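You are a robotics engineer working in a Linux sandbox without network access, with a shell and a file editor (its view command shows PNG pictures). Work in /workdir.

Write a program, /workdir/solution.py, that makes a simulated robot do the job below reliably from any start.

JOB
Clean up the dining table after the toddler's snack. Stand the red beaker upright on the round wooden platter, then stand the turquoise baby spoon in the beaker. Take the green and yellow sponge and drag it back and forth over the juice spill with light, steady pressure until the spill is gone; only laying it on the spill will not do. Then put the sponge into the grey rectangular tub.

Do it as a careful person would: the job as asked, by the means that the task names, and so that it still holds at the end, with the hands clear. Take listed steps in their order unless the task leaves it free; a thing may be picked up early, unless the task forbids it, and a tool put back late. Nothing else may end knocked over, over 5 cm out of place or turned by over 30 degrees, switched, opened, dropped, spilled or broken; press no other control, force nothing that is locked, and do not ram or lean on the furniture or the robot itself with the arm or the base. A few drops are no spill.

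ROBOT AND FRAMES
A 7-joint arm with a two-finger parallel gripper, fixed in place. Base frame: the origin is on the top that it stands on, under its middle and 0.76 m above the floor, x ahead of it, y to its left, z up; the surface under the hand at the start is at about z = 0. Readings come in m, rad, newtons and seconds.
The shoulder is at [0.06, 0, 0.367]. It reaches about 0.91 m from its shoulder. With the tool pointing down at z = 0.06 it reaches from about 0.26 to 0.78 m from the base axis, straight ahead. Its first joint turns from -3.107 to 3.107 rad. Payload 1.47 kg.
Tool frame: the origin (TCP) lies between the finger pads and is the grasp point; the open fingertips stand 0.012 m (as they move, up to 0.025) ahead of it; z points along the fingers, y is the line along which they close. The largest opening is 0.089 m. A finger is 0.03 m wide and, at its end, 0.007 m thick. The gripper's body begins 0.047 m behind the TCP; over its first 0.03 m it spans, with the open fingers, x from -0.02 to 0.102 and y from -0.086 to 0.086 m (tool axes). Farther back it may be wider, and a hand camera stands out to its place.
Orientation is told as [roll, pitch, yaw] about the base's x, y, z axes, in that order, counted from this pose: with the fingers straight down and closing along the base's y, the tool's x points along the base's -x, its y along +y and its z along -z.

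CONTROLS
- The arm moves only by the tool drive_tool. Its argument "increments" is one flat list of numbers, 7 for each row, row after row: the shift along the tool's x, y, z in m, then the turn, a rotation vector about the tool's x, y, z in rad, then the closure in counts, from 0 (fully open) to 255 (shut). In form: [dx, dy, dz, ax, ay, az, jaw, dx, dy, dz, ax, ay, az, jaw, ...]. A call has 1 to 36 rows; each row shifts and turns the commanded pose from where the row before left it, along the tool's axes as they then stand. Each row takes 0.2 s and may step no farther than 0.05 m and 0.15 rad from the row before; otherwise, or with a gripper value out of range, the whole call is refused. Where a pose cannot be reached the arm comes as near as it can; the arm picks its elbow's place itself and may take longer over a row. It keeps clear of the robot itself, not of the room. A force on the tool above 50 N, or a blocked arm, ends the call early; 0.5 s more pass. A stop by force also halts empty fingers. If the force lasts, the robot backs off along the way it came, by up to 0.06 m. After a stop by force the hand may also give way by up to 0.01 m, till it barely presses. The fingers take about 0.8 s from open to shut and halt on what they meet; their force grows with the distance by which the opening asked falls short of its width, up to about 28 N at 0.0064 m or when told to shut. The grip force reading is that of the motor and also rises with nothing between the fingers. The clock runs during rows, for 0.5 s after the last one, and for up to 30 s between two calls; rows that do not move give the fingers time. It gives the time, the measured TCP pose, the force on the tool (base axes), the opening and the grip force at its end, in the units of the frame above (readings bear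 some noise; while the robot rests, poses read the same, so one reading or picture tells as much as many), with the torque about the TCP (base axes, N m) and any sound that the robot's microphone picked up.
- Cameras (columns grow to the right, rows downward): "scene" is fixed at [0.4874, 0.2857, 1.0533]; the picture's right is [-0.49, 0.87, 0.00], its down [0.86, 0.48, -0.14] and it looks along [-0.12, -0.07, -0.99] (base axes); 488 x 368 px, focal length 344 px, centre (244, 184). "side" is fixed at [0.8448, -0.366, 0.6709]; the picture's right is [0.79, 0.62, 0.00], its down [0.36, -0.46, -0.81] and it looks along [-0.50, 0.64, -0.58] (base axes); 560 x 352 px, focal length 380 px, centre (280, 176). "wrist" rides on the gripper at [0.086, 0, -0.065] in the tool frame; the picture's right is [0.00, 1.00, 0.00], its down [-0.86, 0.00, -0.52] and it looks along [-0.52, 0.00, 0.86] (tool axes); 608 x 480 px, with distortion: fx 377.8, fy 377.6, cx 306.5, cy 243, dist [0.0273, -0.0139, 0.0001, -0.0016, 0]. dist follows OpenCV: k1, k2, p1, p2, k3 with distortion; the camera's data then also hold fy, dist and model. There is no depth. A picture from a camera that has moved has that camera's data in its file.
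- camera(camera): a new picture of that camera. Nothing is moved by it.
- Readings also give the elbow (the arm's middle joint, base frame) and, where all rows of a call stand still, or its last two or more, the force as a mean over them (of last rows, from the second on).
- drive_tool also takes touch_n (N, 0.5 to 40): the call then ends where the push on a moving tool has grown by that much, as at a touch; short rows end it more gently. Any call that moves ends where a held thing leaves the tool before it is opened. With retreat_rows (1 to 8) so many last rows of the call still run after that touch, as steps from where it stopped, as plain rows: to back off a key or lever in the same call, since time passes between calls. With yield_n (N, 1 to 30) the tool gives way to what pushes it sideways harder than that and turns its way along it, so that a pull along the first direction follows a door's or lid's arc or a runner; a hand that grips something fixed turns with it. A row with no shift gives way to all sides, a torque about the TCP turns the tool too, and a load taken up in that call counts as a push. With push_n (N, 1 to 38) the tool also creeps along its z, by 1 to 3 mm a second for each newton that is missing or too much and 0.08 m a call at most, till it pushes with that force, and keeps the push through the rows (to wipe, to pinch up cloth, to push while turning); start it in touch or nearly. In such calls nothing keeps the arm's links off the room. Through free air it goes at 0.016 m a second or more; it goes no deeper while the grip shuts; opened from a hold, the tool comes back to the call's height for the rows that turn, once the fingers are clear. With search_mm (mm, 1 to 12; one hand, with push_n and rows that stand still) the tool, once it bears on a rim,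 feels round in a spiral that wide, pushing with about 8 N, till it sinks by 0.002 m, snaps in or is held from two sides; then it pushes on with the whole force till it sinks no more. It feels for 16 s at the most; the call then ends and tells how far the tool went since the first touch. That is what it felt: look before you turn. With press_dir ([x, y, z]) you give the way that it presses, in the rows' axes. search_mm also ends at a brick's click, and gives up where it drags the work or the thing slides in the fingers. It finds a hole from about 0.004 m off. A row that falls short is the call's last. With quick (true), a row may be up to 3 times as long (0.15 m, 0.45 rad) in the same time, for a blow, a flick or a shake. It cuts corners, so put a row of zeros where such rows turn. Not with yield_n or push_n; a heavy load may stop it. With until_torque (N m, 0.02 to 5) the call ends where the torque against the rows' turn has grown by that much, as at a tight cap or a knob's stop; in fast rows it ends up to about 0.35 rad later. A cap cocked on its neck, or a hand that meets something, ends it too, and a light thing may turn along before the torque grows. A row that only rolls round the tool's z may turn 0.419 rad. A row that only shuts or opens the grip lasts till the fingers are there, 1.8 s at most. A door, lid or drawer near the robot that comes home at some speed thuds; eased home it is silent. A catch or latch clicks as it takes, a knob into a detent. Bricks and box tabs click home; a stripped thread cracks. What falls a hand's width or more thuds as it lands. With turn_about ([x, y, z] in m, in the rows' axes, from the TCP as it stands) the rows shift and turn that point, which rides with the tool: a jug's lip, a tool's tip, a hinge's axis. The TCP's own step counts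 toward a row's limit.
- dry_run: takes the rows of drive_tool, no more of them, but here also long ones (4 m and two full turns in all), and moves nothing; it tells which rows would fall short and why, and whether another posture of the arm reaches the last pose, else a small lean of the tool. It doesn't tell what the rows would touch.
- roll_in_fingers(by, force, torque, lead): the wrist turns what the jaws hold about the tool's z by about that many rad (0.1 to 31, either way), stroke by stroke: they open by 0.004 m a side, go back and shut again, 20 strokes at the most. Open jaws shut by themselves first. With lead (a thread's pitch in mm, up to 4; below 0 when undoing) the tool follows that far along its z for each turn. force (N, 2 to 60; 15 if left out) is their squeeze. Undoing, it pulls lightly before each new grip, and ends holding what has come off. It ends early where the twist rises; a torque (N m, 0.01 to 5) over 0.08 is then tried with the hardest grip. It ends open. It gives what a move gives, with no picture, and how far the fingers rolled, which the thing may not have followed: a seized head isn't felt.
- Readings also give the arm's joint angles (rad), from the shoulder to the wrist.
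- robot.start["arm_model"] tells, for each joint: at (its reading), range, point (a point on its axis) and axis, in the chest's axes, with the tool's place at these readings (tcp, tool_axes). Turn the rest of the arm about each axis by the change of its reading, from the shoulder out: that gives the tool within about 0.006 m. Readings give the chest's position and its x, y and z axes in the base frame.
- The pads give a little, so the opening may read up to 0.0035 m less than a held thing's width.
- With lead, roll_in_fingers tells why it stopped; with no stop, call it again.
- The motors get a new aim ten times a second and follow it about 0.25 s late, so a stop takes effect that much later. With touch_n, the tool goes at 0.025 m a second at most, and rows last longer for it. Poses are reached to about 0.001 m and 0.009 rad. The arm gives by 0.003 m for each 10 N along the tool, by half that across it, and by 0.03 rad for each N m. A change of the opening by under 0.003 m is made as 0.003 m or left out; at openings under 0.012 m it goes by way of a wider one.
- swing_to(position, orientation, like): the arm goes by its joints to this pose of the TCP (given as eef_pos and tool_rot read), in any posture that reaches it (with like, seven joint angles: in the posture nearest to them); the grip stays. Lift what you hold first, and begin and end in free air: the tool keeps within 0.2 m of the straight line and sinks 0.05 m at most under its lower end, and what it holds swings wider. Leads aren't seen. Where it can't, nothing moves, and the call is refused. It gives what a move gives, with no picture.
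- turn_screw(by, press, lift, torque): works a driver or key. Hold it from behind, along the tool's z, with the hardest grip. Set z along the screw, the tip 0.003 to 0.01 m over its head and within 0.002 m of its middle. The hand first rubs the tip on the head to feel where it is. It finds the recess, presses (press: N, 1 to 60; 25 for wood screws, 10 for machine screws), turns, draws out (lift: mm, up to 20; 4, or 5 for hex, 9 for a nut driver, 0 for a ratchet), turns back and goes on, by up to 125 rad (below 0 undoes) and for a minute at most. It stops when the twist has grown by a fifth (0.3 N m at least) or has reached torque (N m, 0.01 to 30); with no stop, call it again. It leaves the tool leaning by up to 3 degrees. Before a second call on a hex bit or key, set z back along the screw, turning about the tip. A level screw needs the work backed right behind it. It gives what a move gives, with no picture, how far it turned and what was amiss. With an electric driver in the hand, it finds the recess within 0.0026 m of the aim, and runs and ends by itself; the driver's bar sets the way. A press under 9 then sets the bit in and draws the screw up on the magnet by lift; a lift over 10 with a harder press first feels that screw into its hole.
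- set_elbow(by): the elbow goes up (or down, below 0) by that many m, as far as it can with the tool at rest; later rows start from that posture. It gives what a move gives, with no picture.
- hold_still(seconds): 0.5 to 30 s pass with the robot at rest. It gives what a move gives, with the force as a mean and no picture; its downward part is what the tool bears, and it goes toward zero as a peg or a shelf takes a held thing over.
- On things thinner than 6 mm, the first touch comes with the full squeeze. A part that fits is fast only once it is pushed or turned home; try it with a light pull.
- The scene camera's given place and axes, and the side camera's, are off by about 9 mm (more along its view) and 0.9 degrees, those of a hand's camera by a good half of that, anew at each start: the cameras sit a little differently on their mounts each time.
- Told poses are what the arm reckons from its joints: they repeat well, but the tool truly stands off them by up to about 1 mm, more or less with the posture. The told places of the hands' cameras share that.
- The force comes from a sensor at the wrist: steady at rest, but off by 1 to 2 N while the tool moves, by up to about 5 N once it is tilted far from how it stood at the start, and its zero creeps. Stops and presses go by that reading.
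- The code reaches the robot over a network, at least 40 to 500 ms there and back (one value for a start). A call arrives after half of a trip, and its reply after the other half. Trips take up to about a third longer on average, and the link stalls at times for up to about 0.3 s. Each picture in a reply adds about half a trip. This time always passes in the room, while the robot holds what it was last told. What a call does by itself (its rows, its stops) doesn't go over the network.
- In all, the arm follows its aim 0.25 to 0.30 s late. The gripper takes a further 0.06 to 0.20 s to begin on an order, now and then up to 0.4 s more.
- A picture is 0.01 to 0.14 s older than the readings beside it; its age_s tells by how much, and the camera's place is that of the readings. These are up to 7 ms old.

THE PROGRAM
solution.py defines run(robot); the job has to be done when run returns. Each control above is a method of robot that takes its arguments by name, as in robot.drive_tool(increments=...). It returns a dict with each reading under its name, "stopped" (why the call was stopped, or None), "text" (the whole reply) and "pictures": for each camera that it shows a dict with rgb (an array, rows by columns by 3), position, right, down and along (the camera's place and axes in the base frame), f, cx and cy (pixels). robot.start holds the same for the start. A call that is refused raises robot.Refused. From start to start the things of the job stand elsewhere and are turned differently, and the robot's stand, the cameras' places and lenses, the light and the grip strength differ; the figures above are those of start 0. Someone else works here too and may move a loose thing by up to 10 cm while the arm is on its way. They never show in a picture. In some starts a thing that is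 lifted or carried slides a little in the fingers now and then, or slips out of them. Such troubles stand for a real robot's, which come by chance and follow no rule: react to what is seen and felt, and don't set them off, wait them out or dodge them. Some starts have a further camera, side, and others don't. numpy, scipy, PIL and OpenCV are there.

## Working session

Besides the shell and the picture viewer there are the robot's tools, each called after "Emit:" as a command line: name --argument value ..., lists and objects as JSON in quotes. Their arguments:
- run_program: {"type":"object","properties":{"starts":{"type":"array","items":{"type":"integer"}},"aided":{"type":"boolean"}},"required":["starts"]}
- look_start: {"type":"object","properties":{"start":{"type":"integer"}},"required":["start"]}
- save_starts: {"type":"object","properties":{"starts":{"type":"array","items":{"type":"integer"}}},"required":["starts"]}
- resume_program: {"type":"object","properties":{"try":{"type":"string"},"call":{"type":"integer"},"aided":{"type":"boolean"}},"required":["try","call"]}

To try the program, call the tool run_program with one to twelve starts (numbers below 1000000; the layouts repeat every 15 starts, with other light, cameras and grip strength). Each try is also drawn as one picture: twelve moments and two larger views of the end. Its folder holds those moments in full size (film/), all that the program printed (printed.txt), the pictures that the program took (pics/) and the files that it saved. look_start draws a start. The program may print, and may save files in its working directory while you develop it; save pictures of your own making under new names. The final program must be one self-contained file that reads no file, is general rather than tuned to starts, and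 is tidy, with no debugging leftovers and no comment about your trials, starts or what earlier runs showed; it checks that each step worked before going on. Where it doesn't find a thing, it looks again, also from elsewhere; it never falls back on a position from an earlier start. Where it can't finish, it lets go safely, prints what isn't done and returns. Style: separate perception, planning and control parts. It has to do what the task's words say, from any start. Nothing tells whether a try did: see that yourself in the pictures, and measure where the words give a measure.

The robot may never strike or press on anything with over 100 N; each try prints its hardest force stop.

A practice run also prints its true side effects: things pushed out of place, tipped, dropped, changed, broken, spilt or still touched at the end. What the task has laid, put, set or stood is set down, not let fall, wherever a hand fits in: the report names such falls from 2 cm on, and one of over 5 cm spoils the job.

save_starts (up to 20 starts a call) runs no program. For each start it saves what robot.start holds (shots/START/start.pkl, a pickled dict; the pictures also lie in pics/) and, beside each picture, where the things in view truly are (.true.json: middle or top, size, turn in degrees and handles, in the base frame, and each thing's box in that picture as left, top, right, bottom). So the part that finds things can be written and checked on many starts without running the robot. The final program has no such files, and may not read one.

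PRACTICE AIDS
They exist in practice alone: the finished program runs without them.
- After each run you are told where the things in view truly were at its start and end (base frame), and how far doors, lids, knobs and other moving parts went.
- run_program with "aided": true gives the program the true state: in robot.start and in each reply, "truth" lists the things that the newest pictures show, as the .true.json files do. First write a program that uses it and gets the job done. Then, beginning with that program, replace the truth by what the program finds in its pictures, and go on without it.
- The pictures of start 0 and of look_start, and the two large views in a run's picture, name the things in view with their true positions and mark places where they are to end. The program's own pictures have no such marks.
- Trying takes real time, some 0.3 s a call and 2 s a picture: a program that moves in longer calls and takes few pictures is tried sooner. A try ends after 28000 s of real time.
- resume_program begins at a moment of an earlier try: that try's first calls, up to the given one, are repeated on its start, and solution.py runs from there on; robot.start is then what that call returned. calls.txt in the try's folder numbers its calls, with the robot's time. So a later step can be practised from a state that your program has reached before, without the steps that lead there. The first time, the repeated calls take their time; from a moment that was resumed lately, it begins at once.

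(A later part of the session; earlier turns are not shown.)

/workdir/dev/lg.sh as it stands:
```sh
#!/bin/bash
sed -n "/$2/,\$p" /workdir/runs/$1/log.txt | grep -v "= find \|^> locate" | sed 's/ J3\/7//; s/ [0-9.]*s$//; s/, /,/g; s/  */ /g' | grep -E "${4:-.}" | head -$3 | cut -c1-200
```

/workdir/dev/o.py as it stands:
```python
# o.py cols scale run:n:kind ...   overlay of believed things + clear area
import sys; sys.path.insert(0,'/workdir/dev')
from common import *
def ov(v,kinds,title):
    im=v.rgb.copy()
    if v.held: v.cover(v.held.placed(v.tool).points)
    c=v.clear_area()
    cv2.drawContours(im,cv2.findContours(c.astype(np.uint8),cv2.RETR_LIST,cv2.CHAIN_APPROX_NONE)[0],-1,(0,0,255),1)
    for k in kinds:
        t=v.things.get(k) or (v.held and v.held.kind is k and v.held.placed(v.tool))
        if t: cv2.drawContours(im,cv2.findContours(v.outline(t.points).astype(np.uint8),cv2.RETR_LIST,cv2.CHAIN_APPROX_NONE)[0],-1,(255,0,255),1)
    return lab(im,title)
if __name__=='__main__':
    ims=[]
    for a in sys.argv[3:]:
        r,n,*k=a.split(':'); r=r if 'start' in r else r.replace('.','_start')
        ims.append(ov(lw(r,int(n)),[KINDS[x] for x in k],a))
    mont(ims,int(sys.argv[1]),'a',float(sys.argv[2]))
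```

```bash
cd /workdir && dev/lg.sh 015_start37 'FAULT' 150
```

```text
FAULT spoon [0.1811,-0.3795,0.01] 0
 92 drive 29 t 145 [0.1989,-0.3588,0.1745] F [0.6,-0.1,-0.6] w 0.012 26.9 0.3 -0.0 0.6 1.1 
 93 drive 2 t 146.9 [0.1991,-0.3584,0.1746] F [0.5,-0.2,-0.2] w 0.0888 0 0.3 -0.0 0.6 1.1 
 94 hold_ 0 t 148.6 [0.1991,-0.3585,0.1747] F [0.4,-0.3,-0.2] w 0.0888 0.1 0.3 -0.0 0.6 1.1 
! stand_spoon_in_beaker the spoon slipped out of the fingers
> stand_spoon_in_beaker
 96 drive 6 t 150.8 [0.1113,-0.3906,0.2353] F [0.3,-0.6,-0.9] w 0.0888 0.1 0.4 -0.5 0.6 1.4 
 = start_best <plan c0.01 [0.112,-0.39,0.235] tw-0.89 lean[-0.31,-0.25]>
 97 PIC 27
 = locate <beaker flat [0.0768,-0.4273,0.0485] rv[0,0,135] s0.97>
 = spoon_stands_in False
> pick spoon
 99 drive 8 t 153.5 [0.2411,-0.3316,0.1905] F [0.5,-0.6,-0.8] w 0.0888 0.1 0.6 -0.6 0.4 1.6 
 = start_best <plan c0.01 [0.241,-0.332,0.19] tw-0.90 lean[-0.31,-0.25]>
 100 PIC 28
 102 drive 7 t 155.9 [0.1764,-0.2909,0.1909] F [0.4,-0.8,-0.8] w 0.0888 0 0.6 -0.4 0.6 1.9 
 = start_best <plan c0.02 [0.176,-0.29,0.19] tw-1.35 lean[-0.39,-0.09]>
 103 PIC 29
 = locate <spoon flat [0.1786,-0.3123,0.003] rv[0,0,-163] s0.94>
 104 drive 2 t 157.9 [0.1759,-0.2908,0.1911] F [0.2,-0.8,-0.8] w 0.0336 0.1 0.6 -0.4 0.6 1.9 
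 106 drive 7 t 160.2 [0.2275,-0.2981,0.0738] F [-0.4,-1.0,-1.1] w 0.0336 0 0.7 -1.1 1.1 2.9 
 = start_best <plan c0.55 [0.227,-0.297,0.029] tw-1.78 lean[-0.61,0.13]>
 107 PIC 30
 = follow <spoon flat [0.1768,-0.3131,0.003] rv[0,0,-163] s0.90>
 108 drive 8 touch_n=3.0 t 162.7 [0.2244,-0.2978,0.0381] F [-0.6,-0.9,-1.1] w 0.0336 0.1 0.6 -1.2 1.0 3.0 
 109 PIC 31
 = follow <spoon flat [0.1761,-0.3121,0.003] rv[0,0,-164] s0.82>
 110 drive 11 touch_n=2.0 t 165 [0.2252,-0.2981,0.0288] F [0.0,-1.1,-0.5] w 0.0336 0.1 0.6 -1.2 1.0 3.0 stopped in row 7: TOUCH
 111 drive 1 t 165.9 [0.225,-0.2979,0.0288] F [-0.1,-0.9,-0.8] w 0.0336 0.2 0.6 -1.2 1.0 3.0 
 112 drive 2 t 167.4 [0.225,-0.2981,0.0292] F [-0.5,-1.0,-0.7] w 0.0124 26.9 0.6 -1.2 1.0 3.0 
 = squared_up <spoon flat [0.0264,0.0,0.0507] rv[180,-35,0] s0.82>
 113 PIC 32
 = follow_in_hand <spoon flat [0.0264,0.0,0.0507] rv[180,-35,0] s0.87>
 114 drive 5 t 169.3 [0.2246,-0.2983,0.0743] F [-0.4,-0.8,-1.2] w 0.0124 26.8 0.7 -1.1 1.0 2.9 
 116 drive 28 t 175.8 [0.0763,-0.4244,0.2431] F [-1.4,-0.7,-0.5] w 0.012 26.9 0.9 -0.5 1.7 -0.0 
 = start_best <plan c0.07 [0.075,-0.425,0.138] tw0.49 lean[-0.31,0.58]>
 117 PIC 33 true in hand [0.0255,-0.0002,0.0373] tilt 65
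 = follow_in_hand <spoon flat [0.0244,-0.0,0.0469] rv[180,-36,0] s0.87>
 = follow <beaker flat [0.0772,-0.4281,0.0485] rv[0,0,135] s0.98>
 118 drive 19 touch_n=3.0 t 180.7 [0.0753,-0.4248,0.1569] F [-1.3,-0.9,-0.7] w 0.012 26.7 0.8 -0.6 1.6 0.1 stopped in row 19: TOUCH
 119 drive 17 touch_n=2.0 t 183.9 [0.0744,-0.4243,0.1357] F [-1.5,-1.2,0.3] w 0.012 26.1 0.8 -0.7 1.6 0.1 stopped in row 13: TOUCH
 120 PIC 34 true in hand [0.0288,-0.0001,0.0229] tilt 45
 = follow <beaker flat [0.0762,-0.4275,0.0485] rv[0,0,133] s0.64>
> let_go
 121 drive 2 t 185.6 [0.0745,-0.4243,0.1356] F [-1.8,-0.9,-0.3] w 0.0404 0 0.8 -0.7 1.6 0.1 
 122 drive 5 t 187.2 [0.0964,-0.4613,0.1909] F [-1.3,-0.6,-0.4] w 0.0404 0 0.8 -0.6 1.7 0.0 
 124 drive 10 t 190.1 [0.0557,-0.3813,0.2354] F [1.3,-0.1,-0.6] w 0.0404 0 0.7 0.9 0.5 -1.2 
 = start_best <plan c0.03 [0.055,-0.381,0.235] tw0.45 lean[0.17,-0.36]>
 125 drive 2 t 191.8 [0.0555,-0.3815,0.2357] F [1.3,-0.1,-0.6] w 0.0888 0.2 0.7 0.9 0.5 -1.2 
 126 PIC 35
 = locate <beaker on its side [0.0745,-0.4328,0.0365] rv[0,85,-61] s0.97>
! stand_spoon_in_beaker the spoon doesn't stand in the beaker
> stand_spoon_in_beaker
 128 drive 3 t 193.5 [0.0529,-0.3859,0.2229] F [1.2,-0.1,-0.1] w 0.0888 0.2 0.7 1.0 0.5 -1.3 
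 = start_best <plan c0.04 [0.053,-0.386,0.223] tw0.45 lean[0.17,-0.36]>
 129 PIC 36
 = locate <beaker on its side [0.0745,-0.4329,0.0365] rv[0,85,-61] s0.97>
> stand_beaker_on_platter
 131 drive 6 t 195.9 [0.069,-0.375,0.2963] F [0.8,-0.5,-0.9] w 0.0888 0.1 0.8 0.9 0.7 -0.6 
 = start_best <plan c0.03 [0.069,-0.375,0.297] tw0.00 lean[0.0,-0.4]>
 132 PIC 37
 = locate <platter flat [0.0704,-0.4254,0.01] rv[0,0,117] s0.99>
> pick beaker
 134 drive 8 t 198.6 [0.1106,-0.3974,0.2241] F [0.4,-0.9,-0.6] w 0.0888 0.1 1.4 0.9 0.7 0.4 
 = start_best <plan c0.03 [0.11,-0.396,0.223] tw-0.89 lean[-0.31,-0.25]>
 135 PIC 38
 = locate <beaker on its side [0.0748,-0.4329,0.0365] rv[0,85,-61] s0.97>
> go_to_middle
 136 drive 14 t 202.3 [0.257,-0.3471,0.2999] F [0.2,-0.4,-0.4] w 0.0888 0.1 1.1 0.6 1.1 -0.5 
 137 swing 0 t 204.6 [0.2568,-0.3467,0.2998] F [-0.1,-0.6,-0.3] w 0.0888 0.1 0.0 0.0 1.0 -0.0 
 139 drive 27 t 210.9 [0.0871,-0.4538,0.1165] F [-2.0,-1.4,-0.6] w 0.0888 0 -0.3 -0.1 1.6 2.7 
 = start_best <plan c0.72 [0.087,-0.454,0.042] tw-2.54 lean[-0.48,0.7]>
 140 PIC 39
 = follow <beaker on its side [0.0738,-0.4336,0.0365] rv[0,85,-61] s0.95>
 141 drive 15 touch_n=3.0 t 214.8 [0.0864,-0.4539,0.0408] F [-1.6,-1.3,-0.4] w 0.0888 0.1 -0.3 -0.1 1.5 2.7 
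 142 PIC 40
 = follow <beaker on its side [0.0761,-0.4344,0.0365] rv[0,85,-59] s0.97>
 143 drive 2 t 216.6 [0.0863,-0.4541,0.0412] F [-1.7,-1.1,0.5] w 0.0684 22.1 -0.3 -0.1 1.5 2.7 
 = squared_up <beaker on its side [0.0113,0.0,0.0197] rv[-180,-37,-180] s0.97>
 144 PIC 41
 = follow_in_hand <beaker on its side [0.0113,0.0,0.0197] rv[-180,-37,-180] s0.91>
 145 drive 7 t 218.9 [0.086,-0.4545,0.116] F [-1.9,-1.1,-1.2] w 0.0684 22.5 -0.3 -0.1 1.6 2.7 
 147 drive 36 t 227.1 [0.0735,-0.4297,0.2424] F [-1.7,-1.4,-0.8] w 0.068 22 0.2 -0.4 1.6 -0.1 
 148 drive 9 t 229.7 [0.072,-0.4279,0.1115] F [-2.2,-1.0,-0.6] w 0.0668 18 0.2 -0.4 1.3 -0.3 
 = start_best <plan c0.93 [0.072,-0.427,0.071] tw0.76 lean[-0.44,0.47]>
 149 PIC 42 true in hand [0.0125,0.0022,0.0225] tilt 4
 = follow_in_hand <beaker on its side [0.0113,0.0,0.0197] rv[-180,-37,-180] s0.94>
 = follow <platter flat [0.0767,-0.4313,0.01] rv[0,0,117] s1.00>
 150 drive 4 touch_n=3.0 t 231.5 [0.0731,-0.4273,0.0956] F [-1.3,-1.2,-0.9] w 0.0668 25 0.2 -0.5 1.2 -0.3 
 151 drive 25 touch_n=2.0 t 234.6 [0.0732,-0.4269,0.0745] F [-1.3,-1.0,-0.2] w 0.0664 24.8 0.1 -0.5 1.2 -0.3 stopped in row 13: TOUCH
> let_go
 152 drive 2 t 236.1 [0.0732,-0.4269,0.0744] F [-1.3,-1.2,-0.5] w 0.0888 0 0.1 -0.5 1.2 -0.3 
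 153 drive 4 t 237.6 [0.0733,-0.4269,0.1341] F [-1.6,-1.2,-0.9] w 0.0888 0 0.2 -0.4 1.3 -0.3 
 155 drive 11 t 240.7 [0.0497,-0.3784,0.2387] F [1.5,-0.3,-0.8] w 0.0888 0 -0.1 0.5 0.4 -0.9 
 = start_best <plan c0.04 [0.05,-0.378,0.239] tw0.45 lean[0.17,-0.36]>
 156 PIC 43
 = locate <beaker flat [0.069,-0.4273,0.0485] rv[0,0,24] s0.97>
 = follow <platter flat [0.0705,-0.4255,0.01] rv[0,0,114] s0.99>
 = spoon_stands_in False
> pick spoon
 158 drive 3 t 242.6 [0.0547,-0.3795,0.2325] F [1.5,-0.1,-0.5] w 0.0888 0.1 -0.1 0.5 0.4 -0.9 
 = start_best <plan c0.03 [0.054,-0.38,0.233] tw0.45 lean[0.17,-0.36]>
 159 PIC 44
 161 drive 8 t 245.3 [0.1461,-0.4916,0.1902] F [1.7,0.2,-0.2] w 0.0888 0 -0.1 0.7 0.5 -1.6 
 = start_best <plan c0.02 [0.146,-0.492,0.19] tw0.87 lean[0.31,-0.26]>
 162 PIC 45
 = locate <spoon flat [0.1759,-0.5547,0.003] rv[0,0,-105] s0.97>
 163 drive 2 t 247.4 [0.1457,-0.4916,0.1903] F [1.7,0.1,0.1] w 0.0344 0.1 -0.1 0.7 0.5 -1.6 
 165 drive 16 t 251.7 [0.172,-0.5686,0.0705] F [0.2,-0.4,-0.4] w 0.0344 0 -0.3 0.4 0.7 0.2 
 = start_best <plan c2.29 [0.172,-0.569,0.025] tw-0.45 lean[0.0,0.0]>
 166 PIC 46
 = follow <spoon flat [0.1768,-0.5533,0.003] rv[0,0,-104] s0.95>
 167 drive 8 touch_n=3.0 t 254.3 [0.173,-0.5679,0.0334] F [0.2,-0.4,-0.4] w 0.0344 0 -0.3 0.4 0.6 0.2 
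 168 PIC 47
 = follow <spoon flat [0.1764,-0.5528,0.003] rv[0,0,-104] s0.95>
 169 drive 11 touch_n=2.0 t 256.5 [0.1732,-0.5687,0.0245] F [0.2,-0.1,0.2] w 0.0344 0.1 -0.3 0.4 0.6 0.2 stopped in row 7: TOUCH
 170 drive 1 t 257.4 [0.1732,-0.5687,0.0246] F [0.1,-0.4,-0.2] w 0.0344 0.1 -0.3 0.4 0.6 0.2 
 171 drive 2 t 259 [0.1732,-0.5687,0.0249] F [0.4,-0.6,-0.2] w 0.0092 26.2 -0.3 0.4 0.6 0.2 
 = squared_up <spoon flat [-0.0162,0.0,0.0219] rv[180,0,0] s0.95>
 172 PIC 48
 = follow_in_hand <spoon flat [-0.0162,0.0,0.0219] rv[180,0,0] s0.95>
 173 drive 5 t 261 [0.1735,-0.5673,0.0705] F [0.3,-0.8,-0.1] w 0.0092 27.5 -0.3 0.4 0.7 0.2 
! stand_spoon_in_beaker the spoon has to be taken anew where there is more room
 175 drive 36 t 269.1 [0.3558,-0.3389,0.0633] F [0.3,-0.4,0.0] w 0.0092 27 0.3 -0.3 0.4 -1.8 
 176 drive 2 t 270.2 [0.362,-0.3322,0.0632] F [0.1,-0.3,-0.3] w 0.0092 26.6 0.3 -0.4 0.4 -1.9 
 = start_best <plan c0.16 [0.362,-0.332,0.025] tw2.14 lean[0.0,0.0]>
 177 drive 35 touch_n=2.0 t 275.1 [0.3614,-0.3331,0.0251] F [0.3,-0.5,0.1] w 0.0092 26.8 0.2 -0.4 0.3 -1.8 stopped in row 21: TOUCH
> let_go
 178 drive 2 t 277 [0.3616,-0.3326,0.025] F [0.3,-0.4,0.0] w 0.0888 0.1 0.2 -0.4 0.3 -1.8 
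 179 drive 4 t 278.5 [0.361,-0.3319,0.0853] F [0.3,-0.3,-0.1] w 0.0888 0.1 0.3 -0.3 0.4 -1.9 
> stand_spoon_in_beaker
 181 drive 28 t 285 [0.0483,-0.3808,0.2352] F [1.3,0.0,-0.5] w 0.0888 0.1 0.1 0.6 0.4 -1.0 
 = start_best <plan c0.09 [0.048,-0.381,0.235] tw0.45 lean[0.17,-0.36]>
 182 PIC 49
 = locate <beaker flat [0.069,-0.4274,0.0485] rv[0,0,115] s0.97>
 = spoon_stands_in False
> pick spoon
 184 drive 12 t 288.6 [0.3171,-0.312,0.1899] F [1.4,0.1,-0.2] w 0.0888 0.1 0.2 0.8 0.5 -1.7 
 = start_best <plan c0.02 [0.316,-0.311,0.191] tw0.89 lean[0.31,-0.25]>
 185 PIC 50
 = locate <spoon flat [0.3577,-0.346,0.003] rv[0,0,75] s0.94>
 186 drive 2 t 290.6 [0.3167,-0.3121,0.19] F [1.3,0.0,-0.4] w 0.034 0.1 0.2 0.8 0.5 -1.7 
 188 drive 16 t 294.7 [0.345,-0.3959,0.0754] F [-0.2,-0.7,0.0] w 0.034 0 0.2 0.3 1.2 -2.6 
 = start_best <plan c0.11 [0.344,-0.395,0.029] tw2.25 lean[0.48,0.39]>
 189 PIC 51
 = follow <spoon flat [0.3581,-0.3458,0.003] rv[0,0,75] s0.94>
 190 drive 8 touch_n=3.0 t 297.2 [0.3443,-0.3929,0.0364] F [-0.2,-0.3,0.3] w 0.034 0.1 0.2 0.3 1.1 -2.6 
 191 PIC 52
 = follow <spoon flat [0.3584,-0.3455,0.003] rv[0,0,75] s0.94>
 192 drive 10 touch_n=2.0 t 299.3 [0.3449,-0.3937,0.0287] F [-0.4,-0.4,0.6] w 0.034 0.5 0.2 0.3 1.1 -2.6 stopped in row 6: TOUCH
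```

```bash
cd /workdir && for d in runs/014_start* runs/015_start3[6-9]; do n=$(awk '/> pick spoon/{f=1} /> pick (beaker|sponge)/{f=0} f&&/PIC/{p=$3} f&&/= follow <beaker/{q=p} f&&/> let_go/{if(q)printf "%s ",q; q=""}' $d/log.txt); echo $d $n; done; cat dev/inhand.py; cat dev/mont.py
```

```text
runs/014_start15 25
runs/014_start16 19
runs/014_start18 19
runs/014_start19 23
runs/014_start21 19
runs/014_start22 19
runs/014_start23 19
runs/014_start24 19
runs/014_start26 19
runs/014_start27 19
runs/014_start28 19
runs/014_start29 19
runs/015_start36 30
runs/015_start37 34
runs/015_start38 30
runs/015_start39 29
import sys,re,glob
for f in sorted(glob.glob(f'/workdir/runs/{sys.argv[1]}_*/log.txt'),key=lambda s:int(s.split('start')[1].split('/')[0])):
    L=open(f).read().split('\n'); out=[]
    for i,l in enumerate(L):
        m=re.search(r'PIC (\d+) true in hand (\[.*?\]) tilt (\S+)',l)
        if m and 'follow_in_hand' in L[i+1]:
            t=[round(1000*x) for x in eval(m[2])]
            g=re.search(r'<(\w+) .*?(\[.*?\]) rv(\[.*?\]) s(\S+)>',L[i+1])
            if g: 
                e=[round(1000*x) for x in eval(g[2])]
                out.append(f'{g[1][:4]}{m[1]} T{t[0]},{t[2]} E{e[0]},{e[2]} p{eval(g[3])[1]}'+('' if m[3]=='None' else ' t'+m[3]))
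            else: out.append(f'{m[1]} T{t} None')
    print(f.split('/')[-2][4:],' | '.join(out))
import pickle,cv2,numpy as np,sys,json
def load(i): return pickle.load(open(f'/workdir/shots/{i}/start.pkl','rb'))
def mont(ims,cols,name,scale=1):
    h=max(i.shape[0] for i in ims);w=max(i.shape[1] for i in ims)
    rows=(len(ims)+cols-1)//cols
    M=np.zeros((rows*h,cols*w,3),np.uint8)
    for k,i in enumerate(ims):
        M[k//cols*h:k//cols*h+i.shape[0],k%cols*w:k%cols*w+i.shape[1]]=i
    if scale!=1: M=cv2.resize(M,None,fx=scale,fy=scale,interpolation=cv2.INTER_CUBIC if scale>1 else cv2.INTER_AREA)
    cv2.imwrite(f'/workdir/view/{name}.png',M[:,:,::-1])
def lab(im,t):
    im=np.ascontiguousarray(im).copy();cv2.putText(im,str(t),(4,18),0,0.6,(0,0,0),3);cv2.putText(im,str(t),(4,18),0,0.6,(255,255,0),1);return im
```

```bash
cd /workdir && python dev/o.py 4 0.6 014.15:25:spoon:beaker 014.16:19:spoon:beaker 014.18:19:spoon:beaker 014.22:19:spoon:beaker 014.28:19:spoon:beaker 015.36:30:spoon:beaker 015.38:30:spoon:beaker 015.37:34:spoon:beaker 015.37:31:spoon 015.37:33:spoon:beaker 014.16:18:spoon:beaker 014.16:16:spoon
```

```text
(no output)
```

View /workdir/view/a.png

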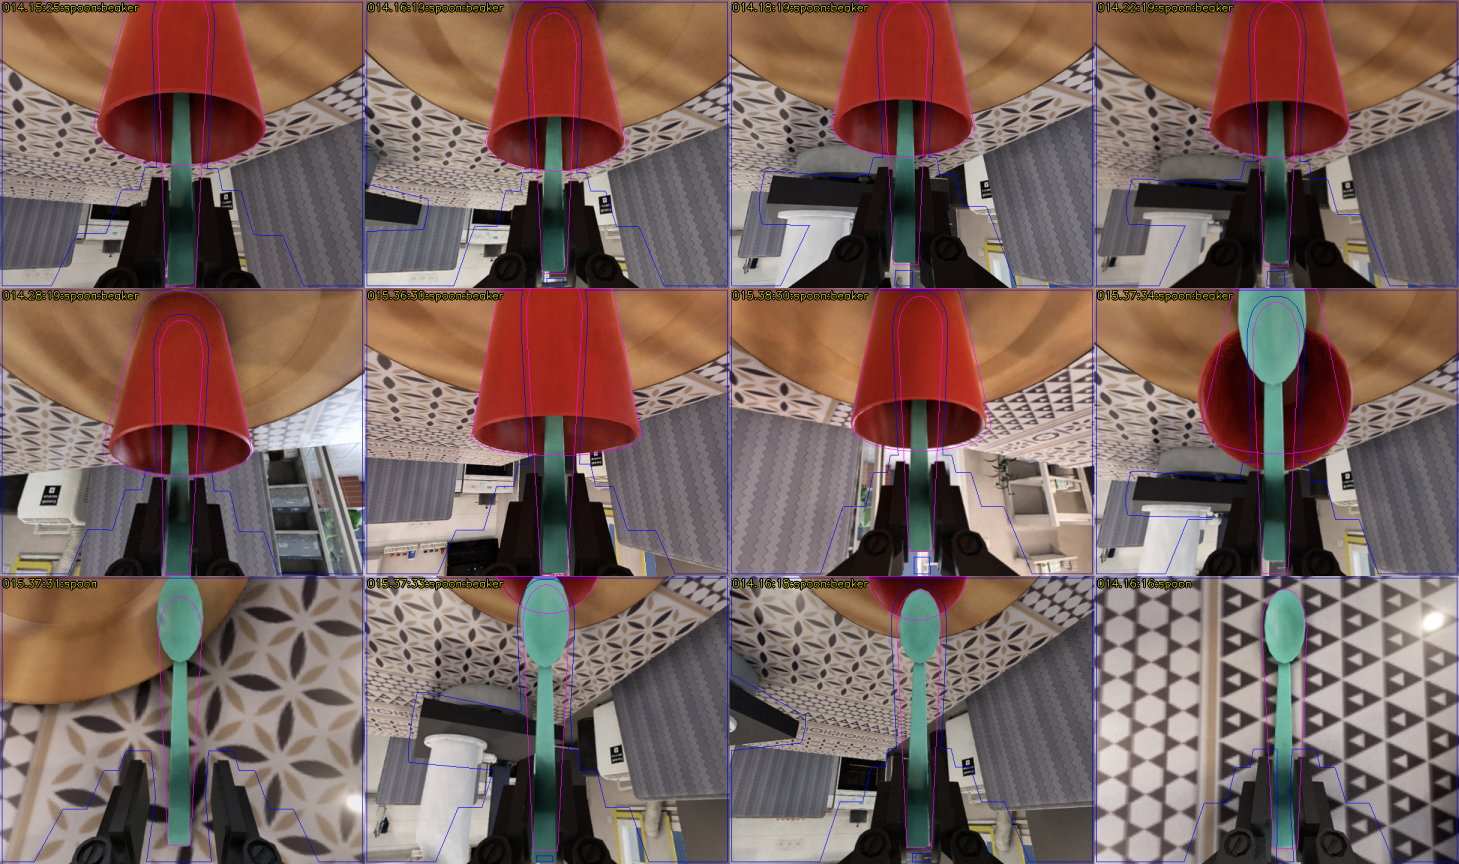

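```bash
cd /workdir && for d in runs/013_start* runs/014_start* runs/015_start3[6-9]; do echo -n "${d#runs/} "; grep -E "= (locate|follow|follow_in_hand) <spoon" $d/log.txt | sed -E 's/ = (l|f)[a-z]*(_in_h)?.* s([0-9.]+)>.*/\1\2\3/; s/f_in_h/H/' | tr '\n' ' '; awk '/> pick spoon/{f=1} /> pick (beaker|sponge)/{f=0} f&&/= follow <beaker/{match($0,/ s[0-9.]+>/); printf "B%s ", substr($0,RSTART+2,4)}' $d/log.txt; echo; done; python dev/inhand.py 014 | sed -E 's/beak[0-9]+ [^|]*\|//g; s/spon[0-9]+ [^|]*(\||$)//g'
```

```text
013_start0 l0.96 f0.96 f0.96 H0.96 H0.95 H0.94 B0.94 
013_start1 
013_start10 l0.96 f0.96 f0.96 H0.96 H0.95 H0.93 B0.95 
013_start11 l0.96 f0.97 f0.97 H0.97 H0.95 H0.94 B0.95 
013_start12 l0.96 f0.96 f0.97 H0.93 l0.94 f0.96 f0.96 H0.94 H0.93 H0.94 B0.96 
013_start13 
013_start2 l0.95 f0.96 f0.96 H0.97 H0.95 H0.93 B0.97 
013_start3 
013_start5 l0.96 f0.96 f0.96 H0.95 H0.92 H0.92 B0.94 
013_start6 l0.95 f0.97 f0.97 H0.92 H0.93 H0.92 B0.96 
013_start7 l0.97 f0.96 f0.96 H0.94 H0.94 H0.92 B0.97 
013_start9 l0.96 f0.97 f0.96 H0.95 H0.92 H0.92 B0.94 
014_start15 l0.95 f0.97 f0.96 H0.93 H0.92 H0.93 B0.95 
014_start16 l0.97 f0.97 f0.96 H0.95 H0.95 H0.94 B0.95 
014_start18 l0.96 f0.96 f0.96 H0.93 H0.93 H0.91 B0.97 
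014_start19 l0.96 f0.97 f0.96 H0.96 H0.95 H0.91 B0.96 
014_start21 l0.97 f0.96 f0.96 H0.94 H0.94 H0.94 B0.96 
014_start22 l0.96 f0.97 f0.96 H0.94 H0.87 H0.91 B0.96 
014_start23 l0.97 f0.97 f0.96 H0.96 H0.96 H0.94 B0.95 
014_start24 l0.96 f0.96 f0.97 H0.96 H0.93 H0.92 B0.95 
014_start26 l0.96 f0.96 f0.96 H0.95 H0.92 H0.92 B0.95 
014_start27 l0.97 f0.96 f0.96 H0.92 H0.90 H0.90 B0.94 
014_start28 l0.96 f0.96 f0.97 H0.96 H0.95 H0.95 B0.94 
014_start29 l0.98 f0.96 f0.96 H0.94 H0.93 H0.93 B0.94 
015_start36 l0.96 f0.96 f0.96 H0.97 l0.89 f0.87 f0.89 H0.93 l0.94 f0.94 f0.95 H0.96 H0.96 B0.97 B0.96 
015_start37 l0.97 f0.96 f0.96 H0.96 l0.94 f0.96 f0.95 H0.93 l0.94 f0.90 f0.82 H0.87 H0.87 l0.97 f0.95 f0.95 H0.95 l0.94 f0.94 f0.94 H0.95 B0.98 B0.64 
015_start38 l0.97 f0.96 f0.96 H0.97 l0.88 f0.86 f0.86 H0.81 l0.91 f0.92 f0.92 H0.96 H0.94 B0.97 B0.90 
015_start39 l0.97 f0.96 f0.96 H0.94 l0.90 f0.92 f0.93 H0.94 l0.96 f0.94 f0.94 H0.95 H0.94 B0.97 B0.96 
start15  spoo23 T24,50 E26,48 p-38 t24 | spoo24 T24,49 E27,50 p-38 t71 |   
start16  spoo17 T26,50 E28,50 p-38 t24 | spoo18 T25,49 E27,50 p-37 t70 |   
start18  spoo17 T25,50 E26,49 p-34 t24 | spoo18 T24,48 E23,48 p-34 t74 |   
start19  spoo21 T25,50 E26,51 p-36 t24 | spoo22 T25,50 E25,48 p-35 t72 |   
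start21  spoo17 T25,49 E26,51 p-38 t24 | spoo18 T25,50 E27,51 p-38 t71 |    
start22  spoo17 T24,51 E25,49 p-35 t24 | spoo18 T24,50 E25,49 p-36 t73 |   
start23  spoo17 T24,49 E27,54 p-39 t24 | spoo18 T23,48 E28,53 p-39 t70 |   
start24  spoo17 T25,50 E27,52 p-36 t24 | spoo18 T25,49 E27,51 p-37 t72 |   
start26  spoo17 T25,49 E27,51 p-37 t24 | spoo18 T25,48 E27,51 p-37 t71 |   
start27  spoo17 T25,50 E27,52 p-36 t24 | spoo18 T26,50 E26,50 p-34 t73 |   
start28  spoo17 T21,48 E24,53 p-39 t25 | spoo18 T17,47 E20,53 p-41 t71 |   
start29  spoo17 T25,50 E25,52 p-36 t24 | spoo18 T25,49 E26,50 p-37 t72 |   
```

```bash
cd /workdir && dev/lg.sh 015_start37 '  192 drive' 16; echo; grep -B12 -A3 "left the tool" runs/015_start38/log.txt | grep -v "= find" | cut -c1-220 | tail -22; grep -h "left the tool" runs/01[345]*/log.txt | cut -c1-200
```

```text
 192 drive 10 touch_n=2.0 t 299.3 [0.3449,-0.3937,0.0287] F [-0.4,-0.4,0.6] w 0.034 0.5 0.2 0.3 1.1 -2.6 stopped in row 6: TOUCH
 193 drive 1 t 300.2 [0.3448,-0.3936,0.0288] F [-0.3,-0.6,0.1] w 0.034 0 0.2 0.3 1.1 -2.6 
 194 drive 2 t 301.7 [0.3448,-0.3936,0.0292] F [-0.2,-0.3,0.4] w 0.012 27.6 0.2 0.2 1.1 -2.6 
 = squared_up <spoon flat [0.0256,0.0,0.0502] rv[180,-35,0] s0.94>
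 195 PIC 53
 = follow_in_hand <spoon flat [0.0256,0.0,0.0502] rv[180,-35,0] s0.95>
 196 drive 5 t 303.4 [0.3444,-0.3944,0.0738] F [0.0,0.1,-0.3] w 0 20.4 0.2 0.3 1.2 -2.6 stopped in row 5: the held thing left the tool
 197 hold_ 0 t 305.1 [0.3446,-0.3944,0.0742] F [-0.2,-0.7,0.0] w 0 21.1 0.2 0.3 1.2 -2.6 
! pick the spoon slipped out of the fingers
! stand_spoon_in_beaker the spoon slipped out of the fingers
> go_to_middle
 198 drive 28 t 311.4 [0.2571,-0.3468,0.2999] F [0.3,-0.7,-0.5] w 0 20.9 0.0 0.0 1.0 0.0 
 199 swing 0 t 312.3 [0.2572,-0.3468,0.2997] F [0.3,-0.7,-0.4] w 0 20.8 0.0 0.0 1.0 0.0 

 = follow <spoon flat [0.2743, 0.0946, 0.0122] rv[0, 0, 12] s0.86> 0.0s
   79 drive 11 touch_n=2.0 t 122.6 [0.2795, 0.0959, 0.041] F [0.2, 0.0, 0.4] w 0.0344 0.5 J3/7 0.1 0.2 -0.1 -3.1 stopped in row 3: TOUCH
   80 drive 1 t 123.5 [0.2794, 0.0959, 0.041] F [-0.3, -0.4, -0.3] w 0.0344 0.1 J3/7 0.1 0.2 -0.1 -3.1 
   81 drive 2 t 125 [0.2795, 0.0959, 0.041] F [-0.2, 0.0, -0.4] w 0.0096 28.4 J3/7 0.1 0.2 -0.1 -3.1 
 = squared_up <spoon flat [0.0053, -0.0, 0.0288] rv[180, 0, -180] s0.86> 0.0s
   82 PIC 23
 = follow_in_hand <spoon flat [0.0053, 0.0, 0.0288] rv[180, 0, -180] s0.81> 0.0s
   83 drive 4 t 126.7 [0.2795, 0.0961, 0.0797] F [-0.3, -0.1, -0.5] w 0.0096 28.1 J3/7 -0.1 0.0 0.1 -3.0 
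! stand_spoon_in_beaker the spoon has to be taken anew where there is more room
   85 drive 36 t 134.9 [0.3929, 0.3083, 0.1478] F [0.4, -0.3, -0.4] w 0.0096 27.7 J3/7 0.1 -0.1 0.6 0.4 
   86 drive 10 t 137.6 [0.4176, 0.3524, 0.0725] F [-0.2, 0.0, -0.7] w 0.0096 27.7 J3/7 0.0 -0.0 0.5 1.1 
 = start_best <plan c0.48 [0.416, 0.353, 0.032] tw-1.04 lean[-0.0, -0.0]> 0.1s
   87 drive 36 touch_n=2.0 t 142.6 [0.4176, 0.3527, 0.0285] F [0.3, 0.0, -0.2] w 0 20.6 J3/7 0.0 -0.0 0.4 1.1 stopped in row 23: the held thing left the tool
   88 hold_ 0 t 144.2 [0.4176, 0.3527, 0.0285] F [-0.2, -0.1, -0.2] w 0 20.8 J3/7 0.0 -0.0 0.4 1.1 
> stand_spoon_in_beaker
> locate beaker
   58 drive 5 t 79 [0.4114, 0.3967, 0.0738] F [-1.0, -0.6, 0.0] w 0 22.3 J3/7 -0.2 -2.4 stopped in row 5: the held thing left the tool
   34 drive 23 t 55 [0.3916, 0.1989, 0.1164] F [-0.1, 0.1, 0.0] w 0.0588 0.1 J3/7 -0.5 0.9 stopped in row 14: the held thing left the tool
   72 drive 5 t 111.1 [0.4242, -0.5408, 0.0735] F [1.6, 0.6, -0.2] w 0 21.7 J3/7 0.6 0.1 0.5 -1.5 stopped in row 5: the held thing left the tool
   196 drive 5 t 303.4 [0.3444, -0.3944, 0.0738] F [0.0, 0.1, -0.3] w 0 20.4 J3/7 0.2 0.3 1.2 -2.6 stopped in row 5: the held thing left the tool
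   87 drive 36 touch_n=2.0 t 142.6 [0.4176, 0.3527, 0.0285] F [0.3, 0.0, -0.2] w 0 20.6 J3/7 0.0 -0.0 0.4 1.1 stopped in row 23: the held thing left the tool
```

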